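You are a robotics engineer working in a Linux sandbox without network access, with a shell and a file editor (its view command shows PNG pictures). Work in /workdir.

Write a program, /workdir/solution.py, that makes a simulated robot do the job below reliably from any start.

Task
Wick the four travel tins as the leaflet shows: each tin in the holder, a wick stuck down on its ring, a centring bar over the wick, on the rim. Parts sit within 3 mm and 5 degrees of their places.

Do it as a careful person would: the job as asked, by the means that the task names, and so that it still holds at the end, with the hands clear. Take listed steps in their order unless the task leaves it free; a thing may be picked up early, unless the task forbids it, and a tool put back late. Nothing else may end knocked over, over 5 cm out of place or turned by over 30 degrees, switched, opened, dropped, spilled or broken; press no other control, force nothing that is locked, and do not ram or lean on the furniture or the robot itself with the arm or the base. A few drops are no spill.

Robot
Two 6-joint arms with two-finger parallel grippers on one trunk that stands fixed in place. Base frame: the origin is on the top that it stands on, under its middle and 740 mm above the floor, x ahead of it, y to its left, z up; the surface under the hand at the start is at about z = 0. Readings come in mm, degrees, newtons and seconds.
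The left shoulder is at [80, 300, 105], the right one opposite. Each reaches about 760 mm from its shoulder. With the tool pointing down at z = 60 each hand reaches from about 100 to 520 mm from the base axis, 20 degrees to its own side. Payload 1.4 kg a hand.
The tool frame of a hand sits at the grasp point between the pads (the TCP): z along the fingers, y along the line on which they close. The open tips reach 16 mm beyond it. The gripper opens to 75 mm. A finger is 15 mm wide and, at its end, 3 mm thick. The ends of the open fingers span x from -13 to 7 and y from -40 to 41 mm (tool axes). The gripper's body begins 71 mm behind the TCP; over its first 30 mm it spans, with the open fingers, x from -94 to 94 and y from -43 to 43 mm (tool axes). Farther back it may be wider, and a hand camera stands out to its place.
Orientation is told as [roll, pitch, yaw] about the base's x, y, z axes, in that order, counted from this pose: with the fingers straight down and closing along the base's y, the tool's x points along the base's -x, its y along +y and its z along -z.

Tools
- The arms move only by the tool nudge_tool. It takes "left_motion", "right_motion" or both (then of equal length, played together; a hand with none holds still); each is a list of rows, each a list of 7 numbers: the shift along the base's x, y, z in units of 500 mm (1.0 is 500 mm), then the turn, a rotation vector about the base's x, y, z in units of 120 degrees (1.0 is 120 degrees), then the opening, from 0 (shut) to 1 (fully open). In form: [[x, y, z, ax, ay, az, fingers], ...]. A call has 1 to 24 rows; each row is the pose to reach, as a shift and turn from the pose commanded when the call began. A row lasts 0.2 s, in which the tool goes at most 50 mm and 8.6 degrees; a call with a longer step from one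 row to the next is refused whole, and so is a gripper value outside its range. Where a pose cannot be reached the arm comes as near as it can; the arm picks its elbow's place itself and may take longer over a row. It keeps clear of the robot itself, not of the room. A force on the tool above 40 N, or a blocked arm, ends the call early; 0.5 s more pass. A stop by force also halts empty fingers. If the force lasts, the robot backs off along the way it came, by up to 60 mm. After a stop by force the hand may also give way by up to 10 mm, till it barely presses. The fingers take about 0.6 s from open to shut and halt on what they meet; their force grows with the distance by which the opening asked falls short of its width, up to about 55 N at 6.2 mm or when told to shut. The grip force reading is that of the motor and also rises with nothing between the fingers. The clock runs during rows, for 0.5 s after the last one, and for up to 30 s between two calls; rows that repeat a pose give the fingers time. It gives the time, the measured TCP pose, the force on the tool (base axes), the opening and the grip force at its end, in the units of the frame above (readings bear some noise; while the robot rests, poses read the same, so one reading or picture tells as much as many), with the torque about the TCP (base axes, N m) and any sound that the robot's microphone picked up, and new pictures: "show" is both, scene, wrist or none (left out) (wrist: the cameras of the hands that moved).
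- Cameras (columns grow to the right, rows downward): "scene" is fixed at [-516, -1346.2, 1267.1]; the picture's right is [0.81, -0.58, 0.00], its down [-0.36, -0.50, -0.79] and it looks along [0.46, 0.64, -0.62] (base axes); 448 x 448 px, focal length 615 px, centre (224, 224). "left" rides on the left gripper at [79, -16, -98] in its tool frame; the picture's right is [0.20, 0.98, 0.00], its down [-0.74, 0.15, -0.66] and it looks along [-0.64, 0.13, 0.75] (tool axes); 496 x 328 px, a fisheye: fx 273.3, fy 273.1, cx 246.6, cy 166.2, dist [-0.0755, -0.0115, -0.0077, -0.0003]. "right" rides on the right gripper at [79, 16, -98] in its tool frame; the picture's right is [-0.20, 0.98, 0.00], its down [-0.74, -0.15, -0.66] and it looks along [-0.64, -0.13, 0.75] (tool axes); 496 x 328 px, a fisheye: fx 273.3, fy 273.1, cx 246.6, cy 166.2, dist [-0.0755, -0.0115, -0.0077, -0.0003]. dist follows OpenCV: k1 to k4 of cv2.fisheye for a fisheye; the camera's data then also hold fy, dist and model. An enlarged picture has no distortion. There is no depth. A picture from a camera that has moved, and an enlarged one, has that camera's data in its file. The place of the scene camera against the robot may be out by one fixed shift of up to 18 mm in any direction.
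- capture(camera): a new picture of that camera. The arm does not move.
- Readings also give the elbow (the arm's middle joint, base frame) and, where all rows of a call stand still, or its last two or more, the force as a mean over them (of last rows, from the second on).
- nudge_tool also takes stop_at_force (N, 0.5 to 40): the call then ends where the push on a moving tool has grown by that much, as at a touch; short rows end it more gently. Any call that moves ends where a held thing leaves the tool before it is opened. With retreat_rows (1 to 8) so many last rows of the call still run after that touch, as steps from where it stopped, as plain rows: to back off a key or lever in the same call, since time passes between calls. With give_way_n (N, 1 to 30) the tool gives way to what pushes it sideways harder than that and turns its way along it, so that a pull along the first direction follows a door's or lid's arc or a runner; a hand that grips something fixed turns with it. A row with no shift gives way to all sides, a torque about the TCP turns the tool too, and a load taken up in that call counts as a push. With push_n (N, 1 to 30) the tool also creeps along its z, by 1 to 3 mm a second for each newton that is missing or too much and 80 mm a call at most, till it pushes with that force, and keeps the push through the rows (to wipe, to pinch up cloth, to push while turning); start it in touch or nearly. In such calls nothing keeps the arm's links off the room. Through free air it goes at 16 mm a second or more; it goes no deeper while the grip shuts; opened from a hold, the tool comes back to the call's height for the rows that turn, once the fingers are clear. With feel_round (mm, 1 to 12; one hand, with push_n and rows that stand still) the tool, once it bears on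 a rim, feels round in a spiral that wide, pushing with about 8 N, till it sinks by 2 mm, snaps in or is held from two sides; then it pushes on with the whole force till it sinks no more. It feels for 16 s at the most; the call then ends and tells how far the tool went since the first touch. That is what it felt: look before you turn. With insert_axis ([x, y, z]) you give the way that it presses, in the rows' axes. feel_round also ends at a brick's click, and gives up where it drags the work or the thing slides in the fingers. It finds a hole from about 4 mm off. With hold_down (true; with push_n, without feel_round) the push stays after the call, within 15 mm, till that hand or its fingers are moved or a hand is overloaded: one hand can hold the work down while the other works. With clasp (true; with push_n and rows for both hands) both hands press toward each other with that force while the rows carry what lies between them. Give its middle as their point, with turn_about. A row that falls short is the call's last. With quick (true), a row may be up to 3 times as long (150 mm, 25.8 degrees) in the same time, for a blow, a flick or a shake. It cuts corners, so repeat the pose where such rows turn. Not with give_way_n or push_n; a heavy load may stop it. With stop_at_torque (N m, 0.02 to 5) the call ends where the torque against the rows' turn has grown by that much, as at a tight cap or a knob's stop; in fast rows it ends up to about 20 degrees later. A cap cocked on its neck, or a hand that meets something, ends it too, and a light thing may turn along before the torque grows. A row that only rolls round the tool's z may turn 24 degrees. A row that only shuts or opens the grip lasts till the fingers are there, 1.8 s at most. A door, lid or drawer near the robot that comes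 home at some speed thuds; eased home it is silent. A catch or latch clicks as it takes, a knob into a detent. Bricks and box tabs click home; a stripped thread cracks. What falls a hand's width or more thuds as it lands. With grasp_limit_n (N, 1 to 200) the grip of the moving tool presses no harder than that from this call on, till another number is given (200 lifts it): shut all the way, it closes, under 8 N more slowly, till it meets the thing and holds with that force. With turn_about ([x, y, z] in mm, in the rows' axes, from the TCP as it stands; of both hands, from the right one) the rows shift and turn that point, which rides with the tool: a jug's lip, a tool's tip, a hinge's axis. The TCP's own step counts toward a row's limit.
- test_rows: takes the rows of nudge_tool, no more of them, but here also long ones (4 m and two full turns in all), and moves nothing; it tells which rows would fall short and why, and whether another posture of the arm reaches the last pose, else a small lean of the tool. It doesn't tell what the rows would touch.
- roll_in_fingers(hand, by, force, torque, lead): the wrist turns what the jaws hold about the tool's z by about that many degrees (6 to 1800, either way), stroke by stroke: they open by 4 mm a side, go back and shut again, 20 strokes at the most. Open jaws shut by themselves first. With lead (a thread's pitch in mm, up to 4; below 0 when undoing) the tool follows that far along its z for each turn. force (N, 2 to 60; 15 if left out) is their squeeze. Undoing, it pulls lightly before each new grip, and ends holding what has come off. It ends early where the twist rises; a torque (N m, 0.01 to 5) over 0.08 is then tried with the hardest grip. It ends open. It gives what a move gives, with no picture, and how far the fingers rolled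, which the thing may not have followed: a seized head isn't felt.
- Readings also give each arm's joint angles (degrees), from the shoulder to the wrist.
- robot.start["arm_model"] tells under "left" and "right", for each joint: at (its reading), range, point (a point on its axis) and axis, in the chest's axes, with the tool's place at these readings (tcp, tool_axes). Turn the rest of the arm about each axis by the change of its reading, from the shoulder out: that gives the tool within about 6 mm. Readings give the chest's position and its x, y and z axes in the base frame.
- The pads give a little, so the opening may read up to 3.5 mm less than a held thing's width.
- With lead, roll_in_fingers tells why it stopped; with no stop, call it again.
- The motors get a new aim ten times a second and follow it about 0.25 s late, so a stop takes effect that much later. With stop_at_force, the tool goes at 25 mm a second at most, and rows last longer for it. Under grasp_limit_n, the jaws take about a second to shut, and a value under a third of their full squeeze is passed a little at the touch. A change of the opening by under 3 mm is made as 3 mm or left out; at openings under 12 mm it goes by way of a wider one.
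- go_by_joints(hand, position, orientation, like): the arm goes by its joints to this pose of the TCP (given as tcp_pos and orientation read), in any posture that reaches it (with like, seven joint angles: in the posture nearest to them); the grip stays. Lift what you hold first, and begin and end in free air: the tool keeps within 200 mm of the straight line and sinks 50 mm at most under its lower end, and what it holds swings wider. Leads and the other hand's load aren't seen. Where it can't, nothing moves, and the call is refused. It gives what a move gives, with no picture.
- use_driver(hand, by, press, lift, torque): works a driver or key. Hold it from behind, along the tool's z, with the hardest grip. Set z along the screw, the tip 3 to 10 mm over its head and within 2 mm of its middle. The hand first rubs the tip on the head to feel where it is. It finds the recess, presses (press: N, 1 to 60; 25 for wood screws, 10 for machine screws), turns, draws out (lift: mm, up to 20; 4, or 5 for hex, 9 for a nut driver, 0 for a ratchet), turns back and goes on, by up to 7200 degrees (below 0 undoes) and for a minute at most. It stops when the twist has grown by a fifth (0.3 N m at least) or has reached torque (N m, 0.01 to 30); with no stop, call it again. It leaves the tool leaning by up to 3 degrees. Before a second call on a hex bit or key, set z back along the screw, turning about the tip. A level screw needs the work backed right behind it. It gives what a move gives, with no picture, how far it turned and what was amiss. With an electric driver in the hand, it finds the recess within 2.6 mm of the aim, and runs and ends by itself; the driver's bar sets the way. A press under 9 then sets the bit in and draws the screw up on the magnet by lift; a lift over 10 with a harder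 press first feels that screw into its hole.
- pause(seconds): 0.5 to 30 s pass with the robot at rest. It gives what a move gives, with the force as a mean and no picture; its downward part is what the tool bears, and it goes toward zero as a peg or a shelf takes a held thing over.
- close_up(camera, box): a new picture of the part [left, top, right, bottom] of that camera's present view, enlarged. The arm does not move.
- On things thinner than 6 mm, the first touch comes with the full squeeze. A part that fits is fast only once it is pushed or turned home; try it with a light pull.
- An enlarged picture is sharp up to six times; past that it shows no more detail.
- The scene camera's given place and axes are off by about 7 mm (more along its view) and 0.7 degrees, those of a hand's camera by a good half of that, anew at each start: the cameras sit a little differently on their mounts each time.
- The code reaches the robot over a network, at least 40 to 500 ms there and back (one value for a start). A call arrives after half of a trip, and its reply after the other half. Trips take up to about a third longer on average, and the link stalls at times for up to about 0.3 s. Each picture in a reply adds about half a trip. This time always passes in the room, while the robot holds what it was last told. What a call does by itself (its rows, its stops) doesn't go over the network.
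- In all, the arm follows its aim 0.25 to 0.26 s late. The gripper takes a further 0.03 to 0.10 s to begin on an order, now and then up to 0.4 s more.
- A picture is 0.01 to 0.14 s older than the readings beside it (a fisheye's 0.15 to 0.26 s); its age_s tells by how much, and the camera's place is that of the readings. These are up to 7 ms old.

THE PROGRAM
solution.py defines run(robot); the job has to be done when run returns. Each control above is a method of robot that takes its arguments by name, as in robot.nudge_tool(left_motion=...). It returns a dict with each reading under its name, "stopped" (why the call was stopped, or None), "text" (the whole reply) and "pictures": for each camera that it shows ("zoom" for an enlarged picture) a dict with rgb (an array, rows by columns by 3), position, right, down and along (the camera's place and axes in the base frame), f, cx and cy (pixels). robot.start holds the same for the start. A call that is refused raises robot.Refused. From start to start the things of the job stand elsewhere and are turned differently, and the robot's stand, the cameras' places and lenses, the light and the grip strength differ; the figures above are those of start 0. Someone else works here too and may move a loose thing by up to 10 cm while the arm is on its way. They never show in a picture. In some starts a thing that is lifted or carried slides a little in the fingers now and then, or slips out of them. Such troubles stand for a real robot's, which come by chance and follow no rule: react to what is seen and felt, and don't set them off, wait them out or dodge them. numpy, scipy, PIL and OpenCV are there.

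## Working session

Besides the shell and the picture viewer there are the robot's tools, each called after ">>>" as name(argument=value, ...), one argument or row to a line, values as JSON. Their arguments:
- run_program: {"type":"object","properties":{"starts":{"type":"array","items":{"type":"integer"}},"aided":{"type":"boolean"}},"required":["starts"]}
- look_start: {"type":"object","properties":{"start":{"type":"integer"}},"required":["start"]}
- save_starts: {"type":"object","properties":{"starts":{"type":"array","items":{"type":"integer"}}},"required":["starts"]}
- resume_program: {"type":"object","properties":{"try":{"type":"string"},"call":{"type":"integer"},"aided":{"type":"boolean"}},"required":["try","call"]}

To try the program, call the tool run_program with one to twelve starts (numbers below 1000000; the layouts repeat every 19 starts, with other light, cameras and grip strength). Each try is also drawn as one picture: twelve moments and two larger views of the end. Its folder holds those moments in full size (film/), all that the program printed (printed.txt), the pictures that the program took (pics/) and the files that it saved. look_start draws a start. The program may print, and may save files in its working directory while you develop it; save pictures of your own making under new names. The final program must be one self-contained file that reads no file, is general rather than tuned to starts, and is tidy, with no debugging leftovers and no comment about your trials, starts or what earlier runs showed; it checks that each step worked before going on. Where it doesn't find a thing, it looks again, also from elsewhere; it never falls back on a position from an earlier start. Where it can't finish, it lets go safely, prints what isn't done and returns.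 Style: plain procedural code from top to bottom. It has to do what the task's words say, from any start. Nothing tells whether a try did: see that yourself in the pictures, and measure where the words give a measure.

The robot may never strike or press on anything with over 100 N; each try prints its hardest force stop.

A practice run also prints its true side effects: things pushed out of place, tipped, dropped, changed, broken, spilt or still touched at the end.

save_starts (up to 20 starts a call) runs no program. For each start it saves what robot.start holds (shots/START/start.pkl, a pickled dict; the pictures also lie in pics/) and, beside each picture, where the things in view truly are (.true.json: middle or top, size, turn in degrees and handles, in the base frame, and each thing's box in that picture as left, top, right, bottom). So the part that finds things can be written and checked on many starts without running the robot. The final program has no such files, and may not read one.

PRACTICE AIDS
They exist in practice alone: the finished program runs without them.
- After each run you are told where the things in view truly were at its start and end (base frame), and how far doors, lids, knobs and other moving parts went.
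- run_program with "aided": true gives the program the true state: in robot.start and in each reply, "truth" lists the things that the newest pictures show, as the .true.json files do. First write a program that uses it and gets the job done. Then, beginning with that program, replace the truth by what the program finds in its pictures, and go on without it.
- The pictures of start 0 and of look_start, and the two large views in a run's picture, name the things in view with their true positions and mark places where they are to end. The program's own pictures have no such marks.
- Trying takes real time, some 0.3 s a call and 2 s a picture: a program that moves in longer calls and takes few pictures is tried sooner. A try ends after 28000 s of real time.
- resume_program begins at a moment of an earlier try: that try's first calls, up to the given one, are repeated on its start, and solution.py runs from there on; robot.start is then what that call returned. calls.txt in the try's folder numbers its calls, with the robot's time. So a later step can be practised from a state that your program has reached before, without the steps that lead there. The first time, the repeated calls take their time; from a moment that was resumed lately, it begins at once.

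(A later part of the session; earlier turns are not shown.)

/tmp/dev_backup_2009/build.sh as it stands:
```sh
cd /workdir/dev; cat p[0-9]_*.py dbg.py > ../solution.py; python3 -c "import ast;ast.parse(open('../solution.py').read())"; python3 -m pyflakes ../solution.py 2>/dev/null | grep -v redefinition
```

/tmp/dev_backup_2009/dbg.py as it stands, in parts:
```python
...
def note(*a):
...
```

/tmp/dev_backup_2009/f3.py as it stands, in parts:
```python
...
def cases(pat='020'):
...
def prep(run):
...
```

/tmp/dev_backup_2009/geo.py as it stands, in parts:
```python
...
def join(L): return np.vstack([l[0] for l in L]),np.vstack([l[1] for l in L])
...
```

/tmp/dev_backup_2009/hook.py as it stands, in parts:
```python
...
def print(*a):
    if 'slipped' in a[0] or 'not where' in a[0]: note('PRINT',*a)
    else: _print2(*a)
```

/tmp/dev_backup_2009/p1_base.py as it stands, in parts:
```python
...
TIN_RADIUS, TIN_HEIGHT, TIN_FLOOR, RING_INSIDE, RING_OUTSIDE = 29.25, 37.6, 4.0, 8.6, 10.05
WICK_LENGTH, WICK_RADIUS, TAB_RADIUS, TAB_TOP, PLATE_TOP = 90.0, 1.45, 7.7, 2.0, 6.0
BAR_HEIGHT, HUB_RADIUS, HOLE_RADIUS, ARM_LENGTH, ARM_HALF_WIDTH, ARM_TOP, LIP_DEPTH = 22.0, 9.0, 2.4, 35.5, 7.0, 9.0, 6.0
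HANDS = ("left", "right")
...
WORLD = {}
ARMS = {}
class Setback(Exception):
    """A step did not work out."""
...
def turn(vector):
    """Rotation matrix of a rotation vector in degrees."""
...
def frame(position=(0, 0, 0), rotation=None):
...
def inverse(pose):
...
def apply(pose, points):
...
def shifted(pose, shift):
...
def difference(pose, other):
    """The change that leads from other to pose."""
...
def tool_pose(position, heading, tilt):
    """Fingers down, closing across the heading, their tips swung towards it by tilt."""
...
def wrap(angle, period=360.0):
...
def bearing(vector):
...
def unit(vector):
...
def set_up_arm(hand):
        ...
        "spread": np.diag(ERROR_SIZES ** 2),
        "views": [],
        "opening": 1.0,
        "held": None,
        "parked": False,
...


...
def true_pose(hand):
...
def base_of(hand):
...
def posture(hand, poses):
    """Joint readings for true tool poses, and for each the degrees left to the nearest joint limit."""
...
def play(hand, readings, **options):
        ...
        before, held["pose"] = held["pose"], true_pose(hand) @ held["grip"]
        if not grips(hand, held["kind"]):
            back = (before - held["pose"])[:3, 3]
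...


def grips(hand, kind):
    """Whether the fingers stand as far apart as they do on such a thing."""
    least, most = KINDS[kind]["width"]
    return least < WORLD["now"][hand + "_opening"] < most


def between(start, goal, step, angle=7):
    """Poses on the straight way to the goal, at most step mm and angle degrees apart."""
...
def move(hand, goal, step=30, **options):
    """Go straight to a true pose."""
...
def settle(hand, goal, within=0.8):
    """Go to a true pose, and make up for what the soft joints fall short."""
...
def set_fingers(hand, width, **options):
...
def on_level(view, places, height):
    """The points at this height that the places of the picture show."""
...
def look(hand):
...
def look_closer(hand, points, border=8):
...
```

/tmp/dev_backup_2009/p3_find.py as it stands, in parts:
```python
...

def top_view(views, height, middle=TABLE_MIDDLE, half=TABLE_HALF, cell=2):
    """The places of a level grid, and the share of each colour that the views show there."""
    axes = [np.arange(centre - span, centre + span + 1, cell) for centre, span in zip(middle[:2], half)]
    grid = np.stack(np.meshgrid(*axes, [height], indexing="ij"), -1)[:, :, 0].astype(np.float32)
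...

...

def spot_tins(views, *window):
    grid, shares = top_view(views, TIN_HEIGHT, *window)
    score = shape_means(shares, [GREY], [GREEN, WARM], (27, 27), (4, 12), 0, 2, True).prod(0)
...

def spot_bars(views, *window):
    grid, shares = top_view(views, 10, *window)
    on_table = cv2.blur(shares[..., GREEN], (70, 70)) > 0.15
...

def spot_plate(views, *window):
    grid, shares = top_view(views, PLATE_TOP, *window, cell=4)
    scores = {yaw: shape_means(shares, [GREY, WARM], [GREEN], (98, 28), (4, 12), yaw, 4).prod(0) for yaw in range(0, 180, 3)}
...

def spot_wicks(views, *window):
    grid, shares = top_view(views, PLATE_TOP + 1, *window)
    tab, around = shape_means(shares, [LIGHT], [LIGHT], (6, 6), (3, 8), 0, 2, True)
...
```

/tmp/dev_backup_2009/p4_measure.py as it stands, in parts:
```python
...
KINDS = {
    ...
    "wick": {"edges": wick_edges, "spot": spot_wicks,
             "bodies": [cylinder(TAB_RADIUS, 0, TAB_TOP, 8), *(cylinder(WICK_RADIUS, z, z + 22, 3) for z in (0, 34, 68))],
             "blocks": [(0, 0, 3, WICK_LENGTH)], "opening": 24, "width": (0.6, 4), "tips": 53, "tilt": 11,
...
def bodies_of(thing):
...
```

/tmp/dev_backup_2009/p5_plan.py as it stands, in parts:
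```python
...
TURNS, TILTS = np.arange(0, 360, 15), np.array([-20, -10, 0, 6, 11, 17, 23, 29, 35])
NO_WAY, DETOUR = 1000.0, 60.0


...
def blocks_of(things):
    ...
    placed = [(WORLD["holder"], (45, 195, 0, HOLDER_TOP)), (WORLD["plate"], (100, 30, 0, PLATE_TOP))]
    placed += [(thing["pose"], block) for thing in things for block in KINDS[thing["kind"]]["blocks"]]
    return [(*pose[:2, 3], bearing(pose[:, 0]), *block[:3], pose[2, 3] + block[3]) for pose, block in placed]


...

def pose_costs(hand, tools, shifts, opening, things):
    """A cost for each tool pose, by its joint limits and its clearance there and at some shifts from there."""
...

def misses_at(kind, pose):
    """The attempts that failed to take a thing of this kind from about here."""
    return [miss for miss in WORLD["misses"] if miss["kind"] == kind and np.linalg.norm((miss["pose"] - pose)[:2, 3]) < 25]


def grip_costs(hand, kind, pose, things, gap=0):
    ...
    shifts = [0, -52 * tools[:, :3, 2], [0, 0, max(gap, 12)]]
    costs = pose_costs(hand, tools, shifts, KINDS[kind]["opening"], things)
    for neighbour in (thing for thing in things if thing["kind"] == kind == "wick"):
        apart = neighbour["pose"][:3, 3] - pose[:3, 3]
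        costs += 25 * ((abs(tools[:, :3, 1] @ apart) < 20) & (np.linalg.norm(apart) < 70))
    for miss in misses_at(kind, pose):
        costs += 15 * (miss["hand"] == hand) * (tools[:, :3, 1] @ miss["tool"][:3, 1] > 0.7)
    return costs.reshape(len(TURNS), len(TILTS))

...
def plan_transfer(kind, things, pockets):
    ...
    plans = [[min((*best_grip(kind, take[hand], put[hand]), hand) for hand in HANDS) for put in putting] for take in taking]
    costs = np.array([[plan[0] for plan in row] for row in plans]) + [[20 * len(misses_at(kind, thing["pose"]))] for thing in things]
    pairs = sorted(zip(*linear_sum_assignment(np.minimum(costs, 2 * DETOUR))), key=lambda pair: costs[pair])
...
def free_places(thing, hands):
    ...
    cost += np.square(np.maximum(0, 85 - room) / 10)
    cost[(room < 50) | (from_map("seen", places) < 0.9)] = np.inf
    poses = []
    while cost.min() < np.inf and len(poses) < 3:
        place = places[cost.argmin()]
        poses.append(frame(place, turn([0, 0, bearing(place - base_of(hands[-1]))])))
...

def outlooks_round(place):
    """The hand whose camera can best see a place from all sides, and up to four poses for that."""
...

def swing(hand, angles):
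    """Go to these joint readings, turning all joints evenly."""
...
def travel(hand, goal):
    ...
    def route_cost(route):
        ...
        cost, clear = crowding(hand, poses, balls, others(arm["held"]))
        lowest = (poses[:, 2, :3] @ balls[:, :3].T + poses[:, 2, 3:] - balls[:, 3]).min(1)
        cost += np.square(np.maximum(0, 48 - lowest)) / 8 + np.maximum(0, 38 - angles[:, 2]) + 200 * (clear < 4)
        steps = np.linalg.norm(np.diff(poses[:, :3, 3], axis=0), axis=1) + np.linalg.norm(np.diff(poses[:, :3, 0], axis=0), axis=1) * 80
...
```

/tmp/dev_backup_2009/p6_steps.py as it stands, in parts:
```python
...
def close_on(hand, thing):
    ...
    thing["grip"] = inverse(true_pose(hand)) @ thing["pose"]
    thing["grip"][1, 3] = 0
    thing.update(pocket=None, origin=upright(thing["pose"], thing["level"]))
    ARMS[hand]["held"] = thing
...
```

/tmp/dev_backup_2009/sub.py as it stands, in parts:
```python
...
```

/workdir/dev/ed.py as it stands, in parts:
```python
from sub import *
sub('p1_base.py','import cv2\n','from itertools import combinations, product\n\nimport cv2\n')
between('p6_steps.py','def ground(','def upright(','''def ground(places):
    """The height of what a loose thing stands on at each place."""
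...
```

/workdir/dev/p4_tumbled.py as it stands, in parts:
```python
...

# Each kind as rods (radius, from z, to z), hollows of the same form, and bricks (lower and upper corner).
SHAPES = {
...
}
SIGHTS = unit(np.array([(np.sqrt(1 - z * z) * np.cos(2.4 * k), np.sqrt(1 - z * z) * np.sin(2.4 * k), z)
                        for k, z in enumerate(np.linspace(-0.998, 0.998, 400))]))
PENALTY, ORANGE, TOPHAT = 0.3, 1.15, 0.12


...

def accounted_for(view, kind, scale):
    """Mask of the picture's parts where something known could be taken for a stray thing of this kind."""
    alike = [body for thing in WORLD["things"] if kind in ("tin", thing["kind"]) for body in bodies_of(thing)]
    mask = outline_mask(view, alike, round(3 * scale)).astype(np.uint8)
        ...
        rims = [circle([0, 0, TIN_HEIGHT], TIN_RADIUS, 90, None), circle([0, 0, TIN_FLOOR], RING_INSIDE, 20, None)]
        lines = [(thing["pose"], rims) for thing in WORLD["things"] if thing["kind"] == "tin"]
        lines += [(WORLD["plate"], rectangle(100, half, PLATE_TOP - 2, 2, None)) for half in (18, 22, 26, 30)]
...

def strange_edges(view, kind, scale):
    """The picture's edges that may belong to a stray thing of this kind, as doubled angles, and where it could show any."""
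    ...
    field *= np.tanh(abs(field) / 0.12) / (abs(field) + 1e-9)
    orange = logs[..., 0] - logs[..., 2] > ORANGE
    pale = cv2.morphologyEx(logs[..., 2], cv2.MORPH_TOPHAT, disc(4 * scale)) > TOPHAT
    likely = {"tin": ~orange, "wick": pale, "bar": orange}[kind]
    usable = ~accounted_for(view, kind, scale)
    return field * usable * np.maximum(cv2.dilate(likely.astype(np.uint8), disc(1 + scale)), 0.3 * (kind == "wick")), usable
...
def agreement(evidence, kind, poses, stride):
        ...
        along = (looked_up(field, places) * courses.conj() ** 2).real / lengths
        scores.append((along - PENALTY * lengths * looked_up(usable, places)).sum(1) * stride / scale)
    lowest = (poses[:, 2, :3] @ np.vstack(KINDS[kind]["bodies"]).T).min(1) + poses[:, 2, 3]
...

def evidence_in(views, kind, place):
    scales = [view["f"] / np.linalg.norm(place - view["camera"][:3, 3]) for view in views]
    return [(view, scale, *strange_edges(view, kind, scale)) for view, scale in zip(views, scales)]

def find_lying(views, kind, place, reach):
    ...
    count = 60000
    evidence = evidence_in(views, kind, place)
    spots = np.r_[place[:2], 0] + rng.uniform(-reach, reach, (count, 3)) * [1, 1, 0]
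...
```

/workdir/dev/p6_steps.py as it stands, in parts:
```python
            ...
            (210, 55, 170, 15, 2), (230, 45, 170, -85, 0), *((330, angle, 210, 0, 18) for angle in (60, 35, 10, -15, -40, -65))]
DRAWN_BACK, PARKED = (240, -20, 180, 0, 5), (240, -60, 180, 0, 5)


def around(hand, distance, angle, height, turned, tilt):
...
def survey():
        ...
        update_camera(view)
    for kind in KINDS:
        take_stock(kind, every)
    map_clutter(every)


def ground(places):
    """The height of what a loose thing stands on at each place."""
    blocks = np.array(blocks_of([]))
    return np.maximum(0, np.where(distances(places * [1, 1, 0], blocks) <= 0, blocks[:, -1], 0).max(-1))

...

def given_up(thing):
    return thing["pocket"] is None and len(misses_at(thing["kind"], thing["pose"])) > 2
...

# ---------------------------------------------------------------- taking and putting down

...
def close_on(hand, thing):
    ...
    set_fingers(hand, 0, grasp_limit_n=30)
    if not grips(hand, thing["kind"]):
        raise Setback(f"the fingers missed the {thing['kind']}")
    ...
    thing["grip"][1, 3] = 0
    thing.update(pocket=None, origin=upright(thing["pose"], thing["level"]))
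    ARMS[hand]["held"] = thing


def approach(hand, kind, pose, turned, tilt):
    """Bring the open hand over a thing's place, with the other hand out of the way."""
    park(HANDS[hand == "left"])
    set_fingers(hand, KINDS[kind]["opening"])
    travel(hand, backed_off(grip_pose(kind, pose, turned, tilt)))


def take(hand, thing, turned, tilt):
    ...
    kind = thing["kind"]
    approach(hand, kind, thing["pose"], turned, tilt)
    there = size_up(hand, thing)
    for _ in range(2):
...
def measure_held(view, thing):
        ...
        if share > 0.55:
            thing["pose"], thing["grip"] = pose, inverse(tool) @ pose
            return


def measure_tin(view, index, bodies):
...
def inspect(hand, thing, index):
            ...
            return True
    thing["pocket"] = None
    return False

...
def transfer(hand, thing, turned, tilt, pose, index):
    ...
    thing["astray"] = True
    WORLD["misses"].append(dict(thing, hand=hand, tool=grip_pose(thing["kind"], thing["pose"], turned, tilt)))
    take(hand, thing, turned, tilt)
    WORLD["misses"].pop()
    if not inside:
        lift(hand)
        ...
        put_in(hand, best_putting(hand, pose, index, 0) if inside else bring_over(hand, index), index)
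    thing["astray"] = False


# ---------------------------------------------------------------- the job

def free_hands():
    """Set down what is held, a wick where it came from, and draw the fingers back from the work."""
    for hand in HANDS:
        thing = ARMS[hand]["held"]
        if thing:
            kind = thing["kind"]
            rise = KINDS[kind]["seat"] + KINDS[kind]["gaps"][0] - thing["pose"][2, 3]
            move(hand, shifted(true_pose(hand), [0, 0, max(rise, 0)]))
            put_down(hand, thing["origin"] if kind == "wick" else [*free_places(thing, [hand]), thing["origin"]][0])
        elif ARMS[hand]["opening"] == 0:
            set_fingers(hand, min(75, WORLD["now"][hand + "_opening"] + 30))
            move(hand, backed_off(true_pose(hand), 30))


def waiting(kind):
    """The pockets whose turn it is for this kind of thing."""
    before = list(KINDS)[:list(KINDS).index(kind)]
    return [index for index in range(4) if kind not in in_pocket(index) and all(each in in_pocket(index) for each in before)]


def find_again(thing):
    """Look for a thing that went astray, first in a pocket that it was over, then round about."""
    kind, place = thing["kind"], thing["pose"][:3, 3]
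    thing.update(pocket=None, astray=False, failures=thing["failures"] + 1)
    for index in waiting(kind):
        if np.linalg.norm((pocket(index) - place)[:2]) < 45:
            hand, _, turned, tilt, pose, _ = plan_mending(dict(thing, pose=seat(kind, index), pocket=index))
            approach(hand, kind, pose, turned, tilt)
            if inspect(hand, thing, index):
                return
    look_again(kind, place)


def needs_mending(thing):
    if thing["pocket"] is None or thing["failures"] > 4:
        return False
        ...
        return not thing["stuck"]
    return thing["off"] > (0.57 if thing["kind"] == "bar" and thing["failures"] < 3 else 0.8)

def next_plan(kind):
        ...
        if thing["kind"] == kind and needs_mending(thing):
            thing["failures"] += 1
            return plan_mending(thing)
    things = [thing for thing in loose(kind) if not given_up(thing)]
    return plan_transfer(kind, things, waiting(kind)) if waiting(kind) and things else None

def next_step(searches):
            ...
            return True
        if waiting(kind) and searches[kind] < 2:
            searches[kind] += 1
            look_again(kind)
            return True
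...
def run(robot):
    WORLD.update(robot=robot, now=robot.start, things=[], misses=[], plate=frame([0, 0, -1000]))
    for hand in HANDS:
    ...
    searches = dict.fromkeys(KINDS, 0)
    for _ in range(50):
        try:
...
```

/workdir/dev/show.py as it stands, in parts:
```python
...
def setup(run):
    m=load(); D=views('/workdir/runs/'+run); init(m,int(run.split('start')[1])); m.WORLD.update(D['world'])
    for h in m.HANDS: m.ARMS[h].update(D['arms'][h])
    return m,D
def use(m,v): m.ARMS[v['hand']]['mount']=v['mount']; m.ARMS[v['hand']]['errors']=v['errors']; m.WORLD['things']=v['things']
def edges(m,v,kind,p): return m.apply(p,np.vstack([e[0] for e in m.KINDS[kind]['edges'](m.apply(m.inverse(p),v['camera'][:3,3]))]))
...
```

```bash
cd /workdir/dev; mkdir -p v3; cp p*_*.py v3/; python3 - <<'E'
from sub import *
sub('p4_tumbled.py','PENALTY, ORANGE, TOPHAT = 0.3, 1.15, 0.12\n','','> ORANGE','> 1.15','> TOPHAT','> 0.12','PENALTY *','0.25 *')
sub('p4_measure.py','cylinder(WICK_RADIUS, z, z + 22, 3) for z in (0, 34, 68))','cylinder(WICK_RADIUS, z, z + 22.5, 3) for z in (0, 22.5, 45, 67.5))')
sub('p1_base.py','''        if not grips(hand, held["kind"]):''','''        if not grips(hand, held):''',
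'''def grips(hand, kind):
    """Whether the fingers stand as far apart as they do on such a thing."""
    least, most = KINDS[kind]["width"]
    return least < WORLD["now"][hand + "_opening"] < most''','''def grips(hand, thing):
    """Whether the fingers stand as far apart as they do on such a thing."""
    least, most = KINDS[thing["kind"]]["width"]
    return least * (0.65 if thing["fallen"] else 1) < WORLD["now"][hand + "_opening"] < most''')
sub('p3_find.py','def spot_tins(views, *window):\n    grid, shares = top_view(views, TIN_HEIGHT, *window)','def spot_tins(views):\n    grid, shares = top_view(views, TIN_HEIGHT)',
'def spot_bars(views, *window):\n    grid, shares = top_view(views, 10, *window)','def spot_bars(views):\n    grid, shares = top_view(views, 10)',
'def spot_plate(views, *window):\n    grid, shares = top_view(views, PLATE_TOP, *window, cell=4)','def spot_plate(views):\n    grid, shares = top_view(views, PLATE_TOP, cell=4)',
'def spot_wicks(views, *window):\n    grid, shares = top_view(views, PLATE_TOP + 1, *window)','def spot_wicks(views):\n    grid, shares = top_view(views, PLATE_TOP + 1)',
'def top_view(views, height, middle=TABLE_MIDDLE, half=TABLE_HALF, cell=2):','def top_view(views, height, cell=2):',
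'zip(middle[:2], half)','zip(TABLE_MIDDLE, TABLE_HALF)')
sub('p5_plan.py',
'''    placed += [(thing["pose"], block) for thing in things for block in KINDS[thing["kind"]]["blocks"]]
    return [(*pose[:2, 3], bearing(pose[:, 0]), *block[:3], pose[2, 3] + block[3]) for pose, block in placed]
''','''    placed += [(thing["pose"], block) for thing in things if not thing["fallen"] for block in KINDS[thing["kind"]]["blocks"]]
    blocks = [(*pose[:2, 3], bearing(pose[:, 0]), *block[:3], pose[2, 3] + block[3]) for pose, block in placed]
    for body in (body for thing in things if thing["fallen"] for body in bodies_of(thing)):
        middle, (length, width), yaw = cv2.minAreaRect(body[:, :2].astype(np.float32))
        blocks.append((*middle, yaw, length / 2, width / 2, 0, body[:, 2].max()))
    return blocks
''',
'''def misses_at(kind, pose):
    """The attempts that failed to take a thing of this kind from about here."""
    return [miss for miss in WORLD["misses"] if miss["kind"] == kind and np.linalg.norm((miss["pose"] - pose)[:2, 3]) < 25]
''','''def staleness(hand, kind, tools):
    """For each tool pose, a cost for the times that this hand has gone for such a thing in about that way."""
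    return sum(15 * (np.linalg.norm((tools - tool)[:, :3, 3], axis=1) < 25) * (tools[:, :3, 1] @ tool[:3, 1] > 0.7)
               for tool in ARMS[hand]["tried"][kind])
''',
'''    costs = pose_costs(hand, tools, shifts, KINDS[kind]["opening"], things)
    for neighbour''','''    costs = pose_costs(hand, tools, shifts, KINDS[kind]["opening"], things) + staleness(hand, kind, tools)
    for neighbour''',
'''    for miss in misses_at(kind, pose):
        costs += 15 * (miss["hand"] == hand) * (tools[:, :3, 1] @ miss["tool"][:3, 1] > 0.7)
''','',
'[[20 * len(misses_at(kind, thing["pose"]))] for thing in things]','[[10 * thing["failures"]] for thing in things]',
'''    cost[(room < 50) | (from_map("seen", places) < 0.9)] = np.inf
    poses = []
    while cost.min() < np.inf and len(poses) < 3:
''','''    cost += NO_WAY * ((room < 50) | (from_map("seen", places) < 0.9))
    poses = []
    while not poses or (cost.min() < NO_WAY and len(poses) < 3):
''',
'''        lowest = (poses[:, 2, :3] @ balls[:, :3].T + poses[:, 2, 3:] - balls[:, 3]).min(1)
        cost += np.square(np.maximum(0, 48 - lowest)) / 8''','''        cost += np.square(np.maximum(0, 48 - lowest(poses, balls))) / 8''',
'''def pose_costs(''','''def lowest(poses, balls):
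    """For each tool pose, the height of the lowest point of these balls."""
    return (poses[:, 2, :3] @ balls[:, :3].T + poses[:, 2, 3:] - balls[:, 3]).min(1)


def pose_costs(''')
between('p5_plan.py','def outlooks_round','def swing','''def release_costs(hand, kind, grips):
    """For each grip and each lean of the tool, a cost for setting a thing down so, and the tool's height for it."""
    ups = LEANS[:, 2, :3]
    body = np.vstack(KINDS[kind]["bodies"]) @ grips[:, :3, :3].transpose(0, 2, 1) + grips[:, None, :3, 3]
    touching = -(body @ ups.T).min(1)
    heights = np.maximum(touching, -lowest(LEANS, hand_balls(hand, KINDS[kind]["opening"]) * [1, 1, 1, 1.25]))
    lean = np.degrees(np.arccos(np.clip(grips[:, :3, 2] @ ups.T, -1, 1)))
    if kind == "bar":
        lean += np.maximum(0, abs(grips[:, :3, 0] @ ups.T) - 0.2) * lean
    return 20 * lean / SHAPES[kind]["topples"] + np.square((heights - touching) / 4) + 25 * (1 + ups[:, 2]), heights


def plan_righting(thing):
    """The hand and the tool's pose for taking a fallen thing so that it can be stood up, or None."""
    kind, plans = thing["kind"], []
    tools = thing["pose"] @ np.array([tool_pose(point, turned, tilt) @ frame([0, 0, -depth])
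                                      for point, depth, turns, most in SHAPES[kind]["holds"]
                                      for turned in turns for tilt in range(-most, most + 1, 10)])
    tools = tools[(tools[:, 2, 2] < -0.6) & (abs(tools[:, 2, 1]) < 0.8)]
    for hand in HANDS if len(tools) else ():
        balls = hand_balls(hand, KINDS[kind]["opening"]) * [1, 1, 1, 1.25]
        tips = balls[:2, :3] @ tools[:, :3, :3].transpose(0, 2, 1) + tools[:, None, :3, 3]
        rise = np.maximum(0, (ground(tips) + 3.5 - tips[..., 2]).max(1))
        raised = np.array([shifted(tool, [0, 0, min(by, 5)]) for tool, by in zip(tools, rise)])
        costs = pose_costs(hand, raised, [0, -52 * tools[:, :3, 2]], KINDS[kind]["opening"], others(thing)) / 2 + staleness(hand, kind, raised)
        costs += NO_WAY * (lowest(raised, balls) < -0.5) + np.minimum(rise, 5) + 40 * np.square(tools[:, 2, 1]) + 25 * (1 + tools[:, 2, 2])
        costs += release_costs(hand, kind, np.linalg.inv(raised) @ thing["pose"])[0].min(1)
        plans.append((costs.min(), hand, raised[costs.argmin()]))
    plans = [plan for plan in plans if plan[0] < NO_WAY / 2]
    return min(plans, key=lambda plan: plan[0])[1:] if plans else None


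def best_release(hand):
    """The tool's pose for setting the held thing down on bare table, as near to upright as can be."""
    thing = ARMS[hand]["held"]
    kind, plans = thing["kind"], []
    (costs,), (heights,) = release_costs(hand, kind, thing["grip"][None])
    places = free_places(thing, [hand])
    for lean in np.argsort(costs)[:12]:
        offset = apply(LEANS[lean] @ thing["grip"], middle_of(kind))
        tools = np.array([place @ frame(rotation=turn([0, 0, heading])) @ shifted(LEANS[lean], [*-offset[:2], heights[lean]])
                          for place in places for heading in TURNS])
        total = costs[lean] + pose_costs(hand, tools, [0, -52 * tools[:, :3, 2], [0, 0, 50]], KINDS[kind]["opening"], others(thing))
        plans.append((total.min(), tools[total.argmin()]))
    return min(plans, key=lambda plan: plan[0])[1]


def outlooks_round(place):
    """The hand whose camera can best see a place from all sides, and up to four poses for that."""
    rounds = []
    headings, tilts = np.array(list(product(TURNS, (-5, 5, 15, 25, 40)))).T
    tools = np.array([tool_pose([*place[:2], 15], heading, tilt) @ frame([40, 0, -160]) for heading, tilt in zip(headings, tilts)])
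    for hand in HANDS:
        costs = pose_costs(hand, tools, [0], 75, others()) + np.square((tilts - 8) / 7)
        chosen, total = [], 0
        while len(chosen) < 4 and costs.min() < NO_WAY:
            chosen.append(costs.argmin())
            total += costs.min()
            costs = costs + np.maximum(0, 75 - abs(wrap(headings - headings[chosen[-1]])))
        outlooks = sorted(tools[chosen], key=lambda tool: posture(hand, tool)[0][0, 5])
        rounds.append((total + NO_WAY * (4 - len(chosen)) + 20 * ARMS[hand]["parked"], hand, outlooks))
    return min(rounds, key=lambda each: each[0])[1:]


''')
sub('p5_plan.py','NO_WAY, DETOUR = 1000.0, 60.0\n','''LEANS = np.array([frame(rotation=turn([side, 0, 0])) @ tool_pose([0, 0, 0], 0, tilt)
                  for side in (-55, -40, -25, -12, 0, 12, 25, 40, 55) for tilt in range(-60, 61, 5)])
NO_WAY, DETOUR = 1000.0, 60.0
''')
sub('p1_base.py','''        "views": [],
''','''        "views": [],
        "tried": {kind: [] for kind in KINDS},
''')
between('p4_tumbled.py','# Each kind as rods','SIGHTS =','''# For each kind: its rods (radius, from z, to z), hollows of the same form and bricks (lower and upper corner);
# the holds on it (point, its depth beyond the TCP, turns of the tool, greatest tilt); and the lean from which it still rights itself.
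SHAPES = {
    "tin": {"rods": [(TIN_RADIUS, 0, TIN_HEIGHT)], "bricks": [],
            "hollows": [(TIN_RADIUS - 1.5, TIN_FLOOR, 60), (RING_INSIDE + 0.7, TIN_FLOOR, 60)],
            "holds": [((0, 0, z), depth, range(0, 360, 15), 180) for z, depth in ((20, 5), (25, 9))], "topples": 35},
    "wick": {"rods": [(TAB_RADIUS, 0.5, 1.5), (WICK_RADIUS, TAB_TOP, WICK_LENGTH)], "bricks": [], "hollows": [],
             "holds": [((0, 0, z), 11, range(0, 360, 15), 140) for z in (35, 52, 70)], "topples": 10},
    "bar": {"rods": [(HUB_RADIUS, LIP_DEPTH, BAR_HEIGHT)],
            "bricks": [((-ARM_LENGTH, -ARM_HALF_WIDTH, LIP_DEPTH), (ARM_LENGTH, ARM_HALF_WIDTH, ARM_TOP)),
                       *(((x, -ARM_HALF_WIDTH, 0), (x + 3, ARM_HALF_WIDTH, ARM_TOP)) for x in (-ARM_LENGTH, ARM_LENGTH - 3))],
            "hollows": [(HOLE_RADIUS, BAR_HEIGHT, 60), (6.3, LIP_DEPTH, LIP_DEPTH)],
            "holds": [((0, 0, 18), 11, (90, 270), 70), *(((x, 0, z), 10, (0, 180), 180) for x, z in ((0, 11), (-27, 7), (27, 7)))],
            "topples": 20},
}
''')
between('p6_steps.py','def given_up','# ---------------------------------------------------------------- taking','''def new_thing(kind, pose):
    level = ground(pose[:3, 3])
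    return {"kind": kind, "pose": upright(pose, level), "level": level, "pocket": None,
            "astray": False, "fallen": False, "failures": 0, "mendings": 0}


def count(kind):
    return sum(thing["kind"] == kind for thing in WORLD["things"])


def take_stock(kind, views):
    """Note the upright things of a kind that the views show and that are not yet known."""
    for _, pose in KINDS[kind]["spot"](views):
        if count(kind) < 4 and all(np.linalg.norm((thing["pose"] - pose)[:2, 3]) > 30 for thing in others() if thing["kind"] == kind):
            WORLD["things"].append(new_thing(kind, pose))


def look_from(hand, outlooks, body=None):
    """Pictures from these poses, enlarged ones if a body of points is given."""
    park(HANDS[hand == "left"])
    set_fingers(hand, 75)
    views = []
    for outlook in outlooks:
        travel(hand, outlook)
        views.append(look(hand) if body is None else look_closer(hand, body))
    return views


def examine(thing, guess):
    """Look closely from all sides for a thing that seems to lie so. Notes it and tells so, if it is there."""
    kind = thing["kind"]
    middle = apply(guess, middle_of(kind))
    views = look_from(*outlooks_round(middle), middle + cylinder(50, -20, 20))
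    pose, score = find_lying(views, kind, middle, 30)
    lean, pitch = np.degrees([np.arccos(min(pose[2, 2], 1)), np.arcsin(abs(pose[2, 0]))])
    note("examined", kind, score, pose[:3, 3], lean, pitch, dict(kind=kind, pose=pose, count=len(views)))
    if score < 45:
        return False
    thing.update(pose=pose, fallen=lean > 18 or (pitch if kind == "bar" else lean) > 6)
    if not thing["fallen"]:
        floor = ground(pose[:3, 3])
        thing["level"] = floor if abs(pose[2, 3] - floor) < 5 else pose[2, 3]
        for index in waiting(kind):
            miss = apply(inverse(seat(kind, index)), pose[:3, 3])
            if np.hypot(*miss[:2]) < (23 if kind == "wick" else 5) and abs(miss[2]) < 5:
                thing.update(pocket=index, level=KINDS[kind]["seat"], off=np.inf, stuck=False)
        thing["pose"] = upright(pose, thing["level"])
    WORLD["things"].append(thing)
    return True


def search_table(kind):
    """Look all over the table for the missing things of a kind."""
    views = [view for hand in HANDS for view in look_from(hand, [around(hand, *outlook) for outlook in OUTLOOKS])]
    take_stock(kind, views)
    if count(kind) < 4:
        sightings = []
        for place in np.array(list(product((130, 390), range(-650, 651, 260), [0]))):
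            nearest = sorted(views, key=lambda view: np.linalg.norm(on_level(view, [view["cx"], 0.6 * view["cy"]], 0) - place))
            sightings.append(find_lying(nearest[:4], kind, place, 150))
        for pose, score in sorted(sightings, key=lambda sighting: -sighting[1])[:3]:
            if count(kind) < 4 and score > 20:
                examine(new_thing(kind, pose), pose)


''')
sub('p6_steps.py','''    for kind in KINDS:
        take_stock(kind, every)
''','''    plates = spot_plate(every)
    if not plates:
        raise Setback("the wicks' plate was not found")
    WORLD["plate"] = plates[0][1]
    for kind in KINDS:
        take_stock(kind, every)
''',
'''    if not grips(hand, thing["kind"]):''','''    if not grips(hand, thing):''',
'''    thing.update(pocket=None, origin=upright(thing["pose"], thing["level"]))
''','''    thing["pocket"] = None
''',
'''def approach(hand, kind, pose, turned, tilt):
    """Bring the open hand over a thing's place, with the other hand out of the way."""''','''def approach(hand, kind, tool):
    """Bring the open hand near to a pose for taking a thing, with the other hand out of the way."""''',
'''    travel(hand, backed_off(grip_pose(kind, pose, turned, tilt)))
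''','''    travel(hand, backed_off(tool))
''',
'''    approach(hand, kind, thing["pose"], turned, tilt)
    there''','''    ARMS[hand]["tried"][kind].append(grip_pose(kind, thing["pose"], turned, tilt))
    approach(hand, kind, ARMS[hand]["tried"][kind][-1])
    there''',
'''            thing["pose"], thing["grip"] = pose, inverse(tool) @ pose
            return
''','''            thing["pose"], thing["grip"] = pose, inverse(tool) @ pose
            return
    raise Setback(f"the {thing['kind']} is not seen in the fingers as it was taken")
''',
'''    WORLD["misses"].append(dict(thing, hand=hand, tool=grip_pose(thing["kind"], thing["pose"], turned, tilt)))
''','','''    WORLD["misses"].pop()
''','',
'''    thing["astray"] = False


# ---------------------------------------------------------------- the job
''','''    thing["astray"] = False


def set_down(hand):
    """Let the held thing go on bare table, a wick from just above it so that it does not stick."""
    tool = best_release(hand)
    note("release", tool[:3, 3], (tool @ ARMS[hand]["held"]["grip"])[:3, 2].round(2).tolist(), tool[2, :3].round(2).tolist())
    travel(hand, shifted(tool, [0, 0, 50]))
    settle(hand, shifted(tool, [0, 0, 14]), 2)
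    move(hand, shifted(tool, [0, 0, 7 if ARMS[hand]["held"]["kind"] == "wick" else 1]), stop_at_force=6)
    let_go(hand)


def right(hand, thing, tool):
    """Take a fallen thing and set it down nearer to upright."""
    kind = thing["kind"]
    thing["astray"] = True
    ARMS[hand]["tried"][kind].append(tool)
    approach(hand, kind, tool)
    settle(hand, backed_off(tool, 40), 3)
    view = look_closer(hand, np.vstack(bodies_of(thing)), 16)
    shift, score = level_shift(view, thing)
    note("shift", shift, score)
    if score < 20:
        raise Setback(f"the {kind} is not where it was")
    thing["pose"], tool = shifted(thing["pose"], shift), shifted(tool, shift)
    settle(hand, backed_off(tool, 25), 1.5)
    if not move(hand, shifted(tool, [0, 0, -1.5]), stop_at_force=12)["stopped"]:
        settle(hand, shifted(tool, [0, 0, -1.5]), 1.5)
    note("reached", difference(true_pose(hand), tool))
    close_on(hand, thing)
    outward = unit(apply(tool, [0, 0, 10]) - apply(thing["pose"], middle_of(kind))) * (thing["pose"][2, 2] > 0.3)
    for step in (15 * unit(outward + [0, 0, 1.5]), [0, 0, 45]):
        move(hand, shifted(true_pose(hand), step), 15)
    set_down(hand)


# ---------------------------------------------------------------- the job
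''',
'''    """Set down what is held, a wick where it came from, and draw the fingers back from the work."""''','''    """Set down what is held, and draw the fingers back from the work."""''',
'''            put_down(hand, thing["origin"] if kind == "wick" else [*free_places(thing, [hand]), thing["origin"]][0])
''','''            set_down(hand)
''',
'''    thing.update(pocket=None, astray=False, failures=thing["failures"] + 1)
''','''    thing.update(pocket=None, astray=False, fallen=False, failures=thing["failures"] + 1)
''',
'''            approach(hand, kind, pose, turned, tilt)
            if inspect(hand, thing, index):
                return
    look_again(kind, place)
''','''            approach(hand, kind, grip_pose(kind, pose, turned, tilt))
            if inspect(hand, thing, index) and thing["off"] < 2:
                return
    thing["pocket"] = None
    WORLD["things"] = others(thing)
    pose, score = find_lying(look_from(*outlooks_round(place)), kind, place, 150)
    note("sighted", kind, score, pose[:3, 3])
    examine(thing, pose)
''',
'''thing["failures"] > 4:''','''thing["mendings"] > 3:''','''and thing["failures"] < 3 else''','''and thing["mendings"] < 3 else''',
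'''            thing["failures"] += 1
            return plan_mending''','''            thing["mendings"] += 1
            return plan_mending''',
'''if not given_up(thing)]
    return plan_transfer''','''if not thing["fallen"] and thing["failures"] < MOST_FAILURES]
    return plan_transfer''',
'''    for kind in KINDS:
        plan = next_plan(kind)
''','''    for kind in KINDS:
        for thing in (thing for thing in loose(kind) if thing["fallen"] and thing["failures"] < MOST_FAILURES):
            plan = plan_righting(thing)
            note("RIGHT", kind, plan and (plan[0], plan[1][:3, 3], plan[1][2, :3].round(2).tolist(), apply(inverse(thing["pose"]) @ plan[1], [0, 0, 10])))
            if plan:
                right(plan[0], thing, plan[1])
                return True
        plan = next_plan(kind)
''',
'''        if waiting(kind) and searches[kind] < 2:
            searches[kind] += 1
            look_again(kind)''','''        if waiting(kind) and count(kind) < 4 and searches[kind] < 2:
            searches[kind] += 1
            search_table(kind)''',
'misses=[], ','','for _ in range(50):','for _ in range(70):',
'''DRAWN_BACK, PARKED = (240, -20, 180, 0, 5), (240, -60, 180, 0, 5)
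''','''DRAWN_BACK, PARKED = (240, -20, 180, 0, 5), (240, -60, 180, 0, 5)
MOST_FAILURES = 8
''')
open('p4_tumbled.py','a').write('''

def level_shift(view, thing):
    """By how much a picture shows a thing to lie beside its noted place, and how well it agrees."""
    shifts = np.array(list(product(np.arange(-9, 9.1, 0.75), np.arange(-9, 9.1, 0.75), [0])))
    (_, scale, field, usable), = evidence_in([view], thing["kind"], thing["pose"][:3, 3], others(thing))
    poses = np.array([shifted(thing["pose"], shift) for shift in shifts])
    scores = agreement([(view, scale, blurred(field, 1.2 * scale), usable)], thing["kind"], poses, 1) - np.square(shifts).sum(1) / 4
    return shifts[scores.argmax()], scores.max()
''')
sub('p4_tumbled.py','def accounted_for(view, kind, scale):','def accounted_for(view, kind, scale, things):',
'for thing in WORLD["things"] if kind in','for thing in things if kind in','for thing in WORLD["things"] if thing["kind"] == "tin"]','for thing in things if thing["kind"] == "tin"]',
'def strange_edges(view, kind, scale):','def strange_edges(view, kind, scale, things):','~accounted_for(view, kind, scale)','~accounted_for(view, kind, scale, things)',
'def evidence_in(views, kind, place):','def evidence_in(views, kind, place, things):','*strange_edges(view, kind, scale))','*strange_edges(view, kind, scale, things))',
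'evidence = evidence_in(views, kind, place)','evidence = evidence_in(views, kind, place, others())')
E
sh build.sh; sed -i "s/m.WORLD\['things'\]=v\['things'\]/m.WORLD['things']=[dict({'fallen':False},**t) for t in v['things']]/" show.py; sed -i "s/for h in m.HANDS: m.ARMS\[h\].update(D\['arms'\]\[h\])/for h in m.HANDS: m.ARMS[h].update(D['arms'][h]); m.ARMS[h]['held']=None/" show.py; sed -i 's/misses=\[\],//' off.py
cat > f7.py <<'E'
from f3 import *
def go(a):
    run,rec=a; m,D=prep(run); t=rec['true']; kind=rec['kind']; V=[D['views'][i] for i in rec['close']]; use(m,V[0])
    p,s=m.find_lying(V,kind,t['mine'],25); th=dict(m.new_thing(kind,p),pose=p,fallen=True); m.WORLD['things'].append(th)
    t0=time.time(); plan=m.plan_righting(th); out=f"{run[-2:]}/{rec['views'][0]} {kind} t{t['tilt']} s{s:.0f} "
    if not plan: return out+'NO PLAN'
    hand,tool=plan; th['grip']=m.inverse(tool)@p; m.ARMS[hand]['held']=th; rel=m.best_release(hand); m.ARMS[hand]['held']=None; q=rel@th['grip']
    low=m.apply(q,np.vstack(m.KINDS[kind]['bodies']))[:,2].min(); d=lambda v:np.degrees(np.arcsin(v[:2])).round()
    return out+f"{hand} take{d(tool[2])} pad{m.apply(m.inverse(p)@tool,[0,0,10]).round()} rel{d(rel[2])} at{rel[:3,3].round()} lean {np.degrees(np.arccos(q[2,2])):.0f} drop {low:.0f} margin {m.posture(hand,rel)[1].round()} {time.time()-t0:.1f}s"
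with Pool(2) as P: print('\n'.join(P.map(go,[(r,c) for r,c in cases('020') if c['close']],chunksize=5)))
E
export OMP_NUM_THREADS=1 OPENBLAS_NUM_THREADS=1; python3 f7.py
```

```text
27/71 wick t90 s126 right take[28. 14.] pad[-1.  1. 53.] rel[-60.   0.] at[157.  -9.  58.] lean nan drop 0 margin [14.] 0.8s
27/91 bar t135 s170 NO PLAN
27/106 bar t180 s197 right take[-10.  -4.] pad[-27.  -0.   7.] rel[ 6. 55.] at[ 219. -520.   30.] lean 123 drop 3 margin [34.] 0.5s
29/58 tin t22 s178 left take[-12.   0.] pad[ 0. -0. 24.] rel[10.  0.] at[321. 481.  34.] lean nan drop -0 margin [21.] 0.7s
29/74 wick t105 s119 right take[-44.  -6.] pad[-0. -2. 70.] rel[60.  0.] at[ 361. -390.   75.] lean 0 drop -0 margin [24.] 0.6s
29/85 wick t48 s88 left take[-8.  1.] pad[ 0. -1. 71.] rel[40.  0.] at[315. 485.  78.] lean 0 drop 0 margin [29.] 0.5s
29/95 wick t52 s99 left take[  5. -16.] pad[-1. -0. 71.] rel[60.  0.] at[354. 428.  76.] lean nan drop 0 margin [23.] 0.6s
31/68 wick t88 s66 right take[-23.   7.] pad[ 1.  5. 35.] rel[-55.   0.] at[114. -19.  39.] lean 55 drop 3 margin [14.] 0.7s
33/28 tin t14 s139 right take[-4.  2.] pad[ 0.  0. 24.] rel[10.  0.] at[ 102. -580.   34.] lean 0 drop 0 margin [21.] 0.8s
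33/61 tin t81 s106 right take[-41.  -1.] pad[ 0.  1. 24.] rel[50.  0.] at[ 105. -577.   35.] lean 10 drop 0 margin [30.] 0.5s
33/87 bar t90 s216 NO PLAN
33/104 bar t90 s221 NO PLAN
34/97 bar t123 s189 NO PLAN
35/74 wick t86 s61 right take[-23.   7.] pad[-2. -4. 71.] rel[60.  0.] at[ 289. -547.   76.] lean 0 drop -0 margin [23.] 0.7s
35/89 bar t180 s215 right take[9. 1.] pad[27. -0.  7.] rel[-6. 55.] at[ 287. -566.   28.] lean 123 drop 1 margin [35.] 0.5s
35/117 bar t179 s164 right take[-0.  1.] pad[-27.   0.   7.] rel[-11. -55.] at[ 227. -605.   28.] lean 123 drop 1 margin [31.] 0.4s
36/92 bar t180 s205 right take[-1.  0.] pad[27.  0.  7.] rel[-11. -55.] at[ 248. -560.   28.] lean 123 drop 1 margin [32.] 0.4s
36/125 bar t90 s152 NO PLAN
37/63 tin t26 s173 left take[-16.  -0.] pad[ 0. -0. 24.] rel[10.  0.] at[361. 339.  34.] lean 0 drop 0 margin [20.] 0.4s
37/89 bar t180 s209 right take[-8.  3.] pad[-27.  -0.   7.] rel[  6. -55.] at[ 130. -573.   30.] lean 123 drop 3 margin [32.] 0.3s
37/99 bar t180 s163 right take[10.  5.] pad[27. -0.  5.] rel[ -6. -55.] at[ 170. -601.   28.] lean 123 drop 0 margin [33.] 0.4s/workdir/dev/f7.py:9: RuntimeWarning: invalid value encountered in arccos
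  return out+f"{hand} take{d(tool[2])} pad{m.apply(m.inverse(p)@tool,[0,0,10]).round()} rel{d(rel[2])} at{rel[:3,3].round()} lean {np.degrees(np.arccos(q[2,2])):.0f} drop {low:.0f} margin {m.posture(hand,rel)[1].round()} {time.time()-t0:.1f}s"
/workdir/dev/f7.py:9: RuntimeWarning: invalid value encountered in arccos
  return out+f"{hand} take{d(tool[2])} pad{m.apply(m.inverse(p)@tool,[0,0,10]).round()} rel{d(rel[2])} at{rel[:3,3].round()} lean {np.degrees(np.arccos(q[2,2])):.0f} drop {low:.0f} margin {m.posture(hand,rel)[1].round()} {time.time()-t0:.1f}s"
```

```bash
cd /workdir/dev; export OMP_NUM_THREADS=1 OPENBLAS_NUM_THREADS=1; cat > /tmp/q.py <<'E'
import sys; sys.path.insert(0,'/workdir/dev')
from f3 import *
for run,rec in cases('020_start33'):
  if rec['views'][0] in (104,87):
    m,D=prep(run); t=rec['true']; kind=rec['kind']; V=[D['views'][i] for i in rec['close']]; use(m,V[0])
    p,s=m.find_lying(V,kind,t['mine'],25); print(p); thing=dict(m.new_thing(kind,p),pose=p,fallen=True)
    tools = thing["pose"] @ np.array([m.tool_pose(point, turned, tilt) @ m.frame([0, 0, -depth]) for point, depth, turns, most in m.SHAPES[kind]["holds"] for turned in turns for tilt in range(-most, most + 1, 10)])
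    tools = tools[(tools[:, 2, 2] < -0.6) & (abs(tools[:, 2, 1]) < 0.8)]; hand='right'
    balls = m.hand_balls(hand, 36) * [1, 1, 1, 1.25]
    print(np.c_[tools[:,2,:],m.lowest(tools,balls),m.posture(hand,tools)[1],m.crowding(hand,tools,m.hand_balls(hand,36),m.others())[1],m.release_costs(hand,kind,np.linalg.inv(tools)@p)[0].min(1)])
    print([(t['kind'],t['pose'][:3,3].round()) for t in m.others()])
E
python3 /tmp/q.py
```

```text
[[  -0.51   -0.03    0.86  194.93]
 [   0.86    0.04    0.52 -107.66]
 [  -0.05    1.      0.01   11.91]
 [   0.      0.      0.      1.  ]]
[[ -0.33   0.05  -0.94  22.39   4.69 -47.27 -15.46  29.35]
 [ -0.49   0.05  -0.87  21.59   4.52 -49.05 -10.01  19.56]
 [ -0.64   0.05  -0.77  20.51   4.43 -50.77 -22.05  10.11]
 [ -0.76   0.05  -0.65  19.16  -8.99 -52.41 -25.78   5.85]
 [  0.76  -0.05  -0.65  19.16 -10.4  -20.36 -46.24   5.85]
 [  0.64  -0.05  -0.77  20.51   6.98 -10.16 -27.63  10.37]
 [  0.49  -0.05  -0.87  21.59   6.49   0.06 -24.51  19.76]
 [  0.33  -0.05  -0.94  22.39   6.03  10.28 -11.93  29.51]]
[('tin', array([ 301., -124.,    7.])), ('wick', array([303., -35.,  12.])), ('wick', array([ 300., -124.,   11.])), ('wick', array([ 426., -136.,    6.])), ('wick', array([436., -90.,   6.])), ('bar', array([ 264., -572.,    0.])), ('bar', array([ 458., -484.,    0.])), ('tin', array([ 296., -304.,   16.])), ('tin', array([304., -34.,   7.])), ('tin', array([ 375., -122.,    0.])), ('bar', array([ 331., -197.,   16.]))]
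[[  -0.34    0.03    0.94  401.09]
 [  -0.94   -0.04   -0.34 -452.99]
 [   0.03   -1.      0.04   10.33]
 [   0.      0.      0.      1.  ]]
[[  0.74  -0.03  -0.67  18.43  -7.11 -30.    27.65   5.85]
 [  0.61  -0.03  -0.79  19.73   6.33 -30.    31.23  10.38]
 [  0.47  -0.03  -0.88  20.77   5.85 -30.    35.65  19.76]
 [  0.3   -0.03  -0.95  21.51   5.4  -30.    39.85  29.52]
 [ -0.3    0.03  -0.95  21.51   4.18 -60.49  69.07  29.35]
 [ -0.47   0.03  -0.88  20.77   3.99 -61.11  58.95  19.56]
 [ -0.61   0.03  -0.79  19.73   3.89 -30.    45.15  10.11]
 [ -0.74   0.03  -0.67  18.43  -5.88 -30.    33.38   5.85]]
[('tin', array([ 301., -124.,    7.])), ('wick', array([303., -35.,  12.])), ('wick', array([ 300., -124.,   11.])), ('wick', array([ 426., -136.,    6.])), ('wick', array([436., -90.,   6.])), ('tin', array([ 296., -304.,   16.])), ('tin', array([304., -34.,   7.])), ('tin', array([ 375., -122.,    0.])), ('bar', array([ 331., -197.,   16.])), ('bar', array([ 205., -101.,    0.])), ('bar', array([ 323., -180.,   16.]))]
```

```bash
cd /workdir/dev; export OMP_NUM_THREADS=1 OPENBLAS_NUM_THREADS=1; python3 - <<'E'
from sub import *
sub('p4_tumbled.py','# the holds on it (point, its depth beyond the TCP, turns of the tool, greatest tilt);','# the holds on it (pose of the pads, their depth beyond the TCP, turns of the tool, greatest tilt);',
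'[((0, 0, z), depth, range','[(frame([0, 0, z]), depth, range','[((0, 0, z), 11, range','[(frame([0, 0, z]), 11, range',
'''"holds": [((0, 0, 18), 11, (90, 270), 70), *(((x, 0, z), 10, (0, 180), 180) for x, z in ((0, 11), (-27, 7), (27, 7)))],''',
'''"holds": [(frame([0, 0, 18]), 11, (90, 270), 70), (frame([0, 0, 14], turn([90, 0, 0])), 12, (0, 180), 180),
                      *((frame([x, 0, z]), 10, (0, 180), 180) for x, z in ((0, 11), (-27, 7), (27, 7)))],''')
sub('p5_plan.py','''np.array([tool_pose(point, turned, tilt) @ frame([0, 0, -depth])
                                      for point, depth''','''np.array([pads @ tool_pose([0, 0, 0], turned, tilt) @ frame([0, 0, -depth])
                                      for pads, depth''',
'''        plans.append((total.min(), tools[total.argmin()]))''','''        total += 40 * np.maximum(0, ((tools @ thing["grip"])[:, :3, 2] * unit(tools[:, :3, 3] - base_of(hand)))[:, :2].sum(1))
        plans.append((total.min(), tools[total.argmin()]))''',
'''    """The tool's pose for setting the held thing down on bare table, as near to upright as can be."""''','''    """The tool's pose for setting the held thing down on bare table: upright, or else nearly, its top not away from the arm."""''')
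sub('p6_steps.py','''    thing["grip"][1, 3] = 0
''','''    if not thing["fallen"]:
        thing["grip"][1, 3] = 0
''')
E
sh build.sh; sed -i 's/np.arccos(q\[2,2\])/np.arccos(min(1,q[2,2]))/; s/if c\[.close.\]\]/if c["close"] and c["kind"] in sys.argv[1]]/' f7.py; python3 f7.py bar
python3 - <<'E'
from sub import *
sub('/workdir/dev/hook.py','''    if 'slipped' in a[0] or 'not where' in a[0]: note('PRINT',*a)''','''    if 'slipped' in a[0]: note('PRINT',*a)''')
E
cat tr.py; sh build_hook.sh 0.5 0.5 0.5 4
```

```text
27/91 bar t135 s170 NO PLAN
27/106 bar t180 s197 right take[-10.  -4.] pad[-27.  -0.   7.] rel[ 3. 55.] at[ 215. -524.   29.] lean 124 drop 3 margin [22.] 0.3s
33/87 bar t90 s216 left take[-13.   0.] pad[ 0.  2. 14.] rel[-11.  55.] at[333. 175.  28.] lean 35 drop 2 margin [28.] 0.3s
33/104 bar t90 s221 right take[8. 2.] pad[ 0. -2. 14.] rel[-9. 55.] at[ 232. -503.   30.] lean 35 drop 0 margin [29.] 0.3s
34/97 bar t123 s189 NO PLAN
35/89 bar t180 s215 right take[9. 1.] pad[27. -0.  7.] rel[ -6. -55.] at[ 226. -614.   28.] lean 123 drop 1 margin [25.] 0.3s
35/117 bar t179 s164 right take[-0.  1.] pad[-27.   0.   7.] rel[ -6. -55.] at[ 328. -547.   28.] lean 124 drop 4 margin [26.] 0.3s
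36/92 bar t180 s205 right take[-1.  0.] pad[27.  0.  7.] rel[-6. 55.] at[ 220. -589.   28.] lean 124 drop 4 margin [23.] 0.3s
36/125 bar t90 s152 NO PLAN
37/89 bar t180 s209 right take[-8.  3.] pad[-27.  -0.   7.] rel[ 3. 55.] at[ 253. -507.   29.] lean 124 drop 3 margin [22.] 0.5s
37/99 bar t180 s163 right take[10.  5.] pad[27. -0.  5.] rel[-6. 55.] at[ 281. -549.   28.] lean 123 drop 0 margin [23.] 0.3s
import pickle,sys
# tr.py run from to name : calls with truth of things by name
D=pickle.load(open(f'../runs/{sys.argv[1]}/log.pkl','rb')); a,b=int(sys.argv[2]),int(sys.argv[3]); nm=sys.argv[4] if len(sys.argv)>4 else None
N={}
for l in open(f'../runs/{sys.argv[1]}/notes.txt'): N.setdefault(int(l.split()[0]),[]).append(l.rstrip().split(' ',1)[1][:150])
last=set()
for i in range(a-1,min(b,len(D['log']))):
    n,ar,r=D['log'][i]
    h='left' if 'left_motion' in ar else 'right'
    if n=='nudge_tool' and '-q' not in sys.argv: print(i+1,h[0],len(ar[h+'_motion']),r[h+'_tcp_pos'],r[h+'_orientation'],r[h+'_opening'],'F',r[h+'_wrist_force'][2],(r['stopped'] or '')[16:70])
    if nm and r.get('truth'):
        cur={(tuple(int(x) for x in t['centre']),int(t['yaw']),t['tilt']) for t in r['truth'] if nm in t['name']}
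        if cur-last: print(i+1,'   truth',*sorted(cur-last))
        last|=cur
    for l in N.get(i+1,[]): print(i+1,'  ',l)
```

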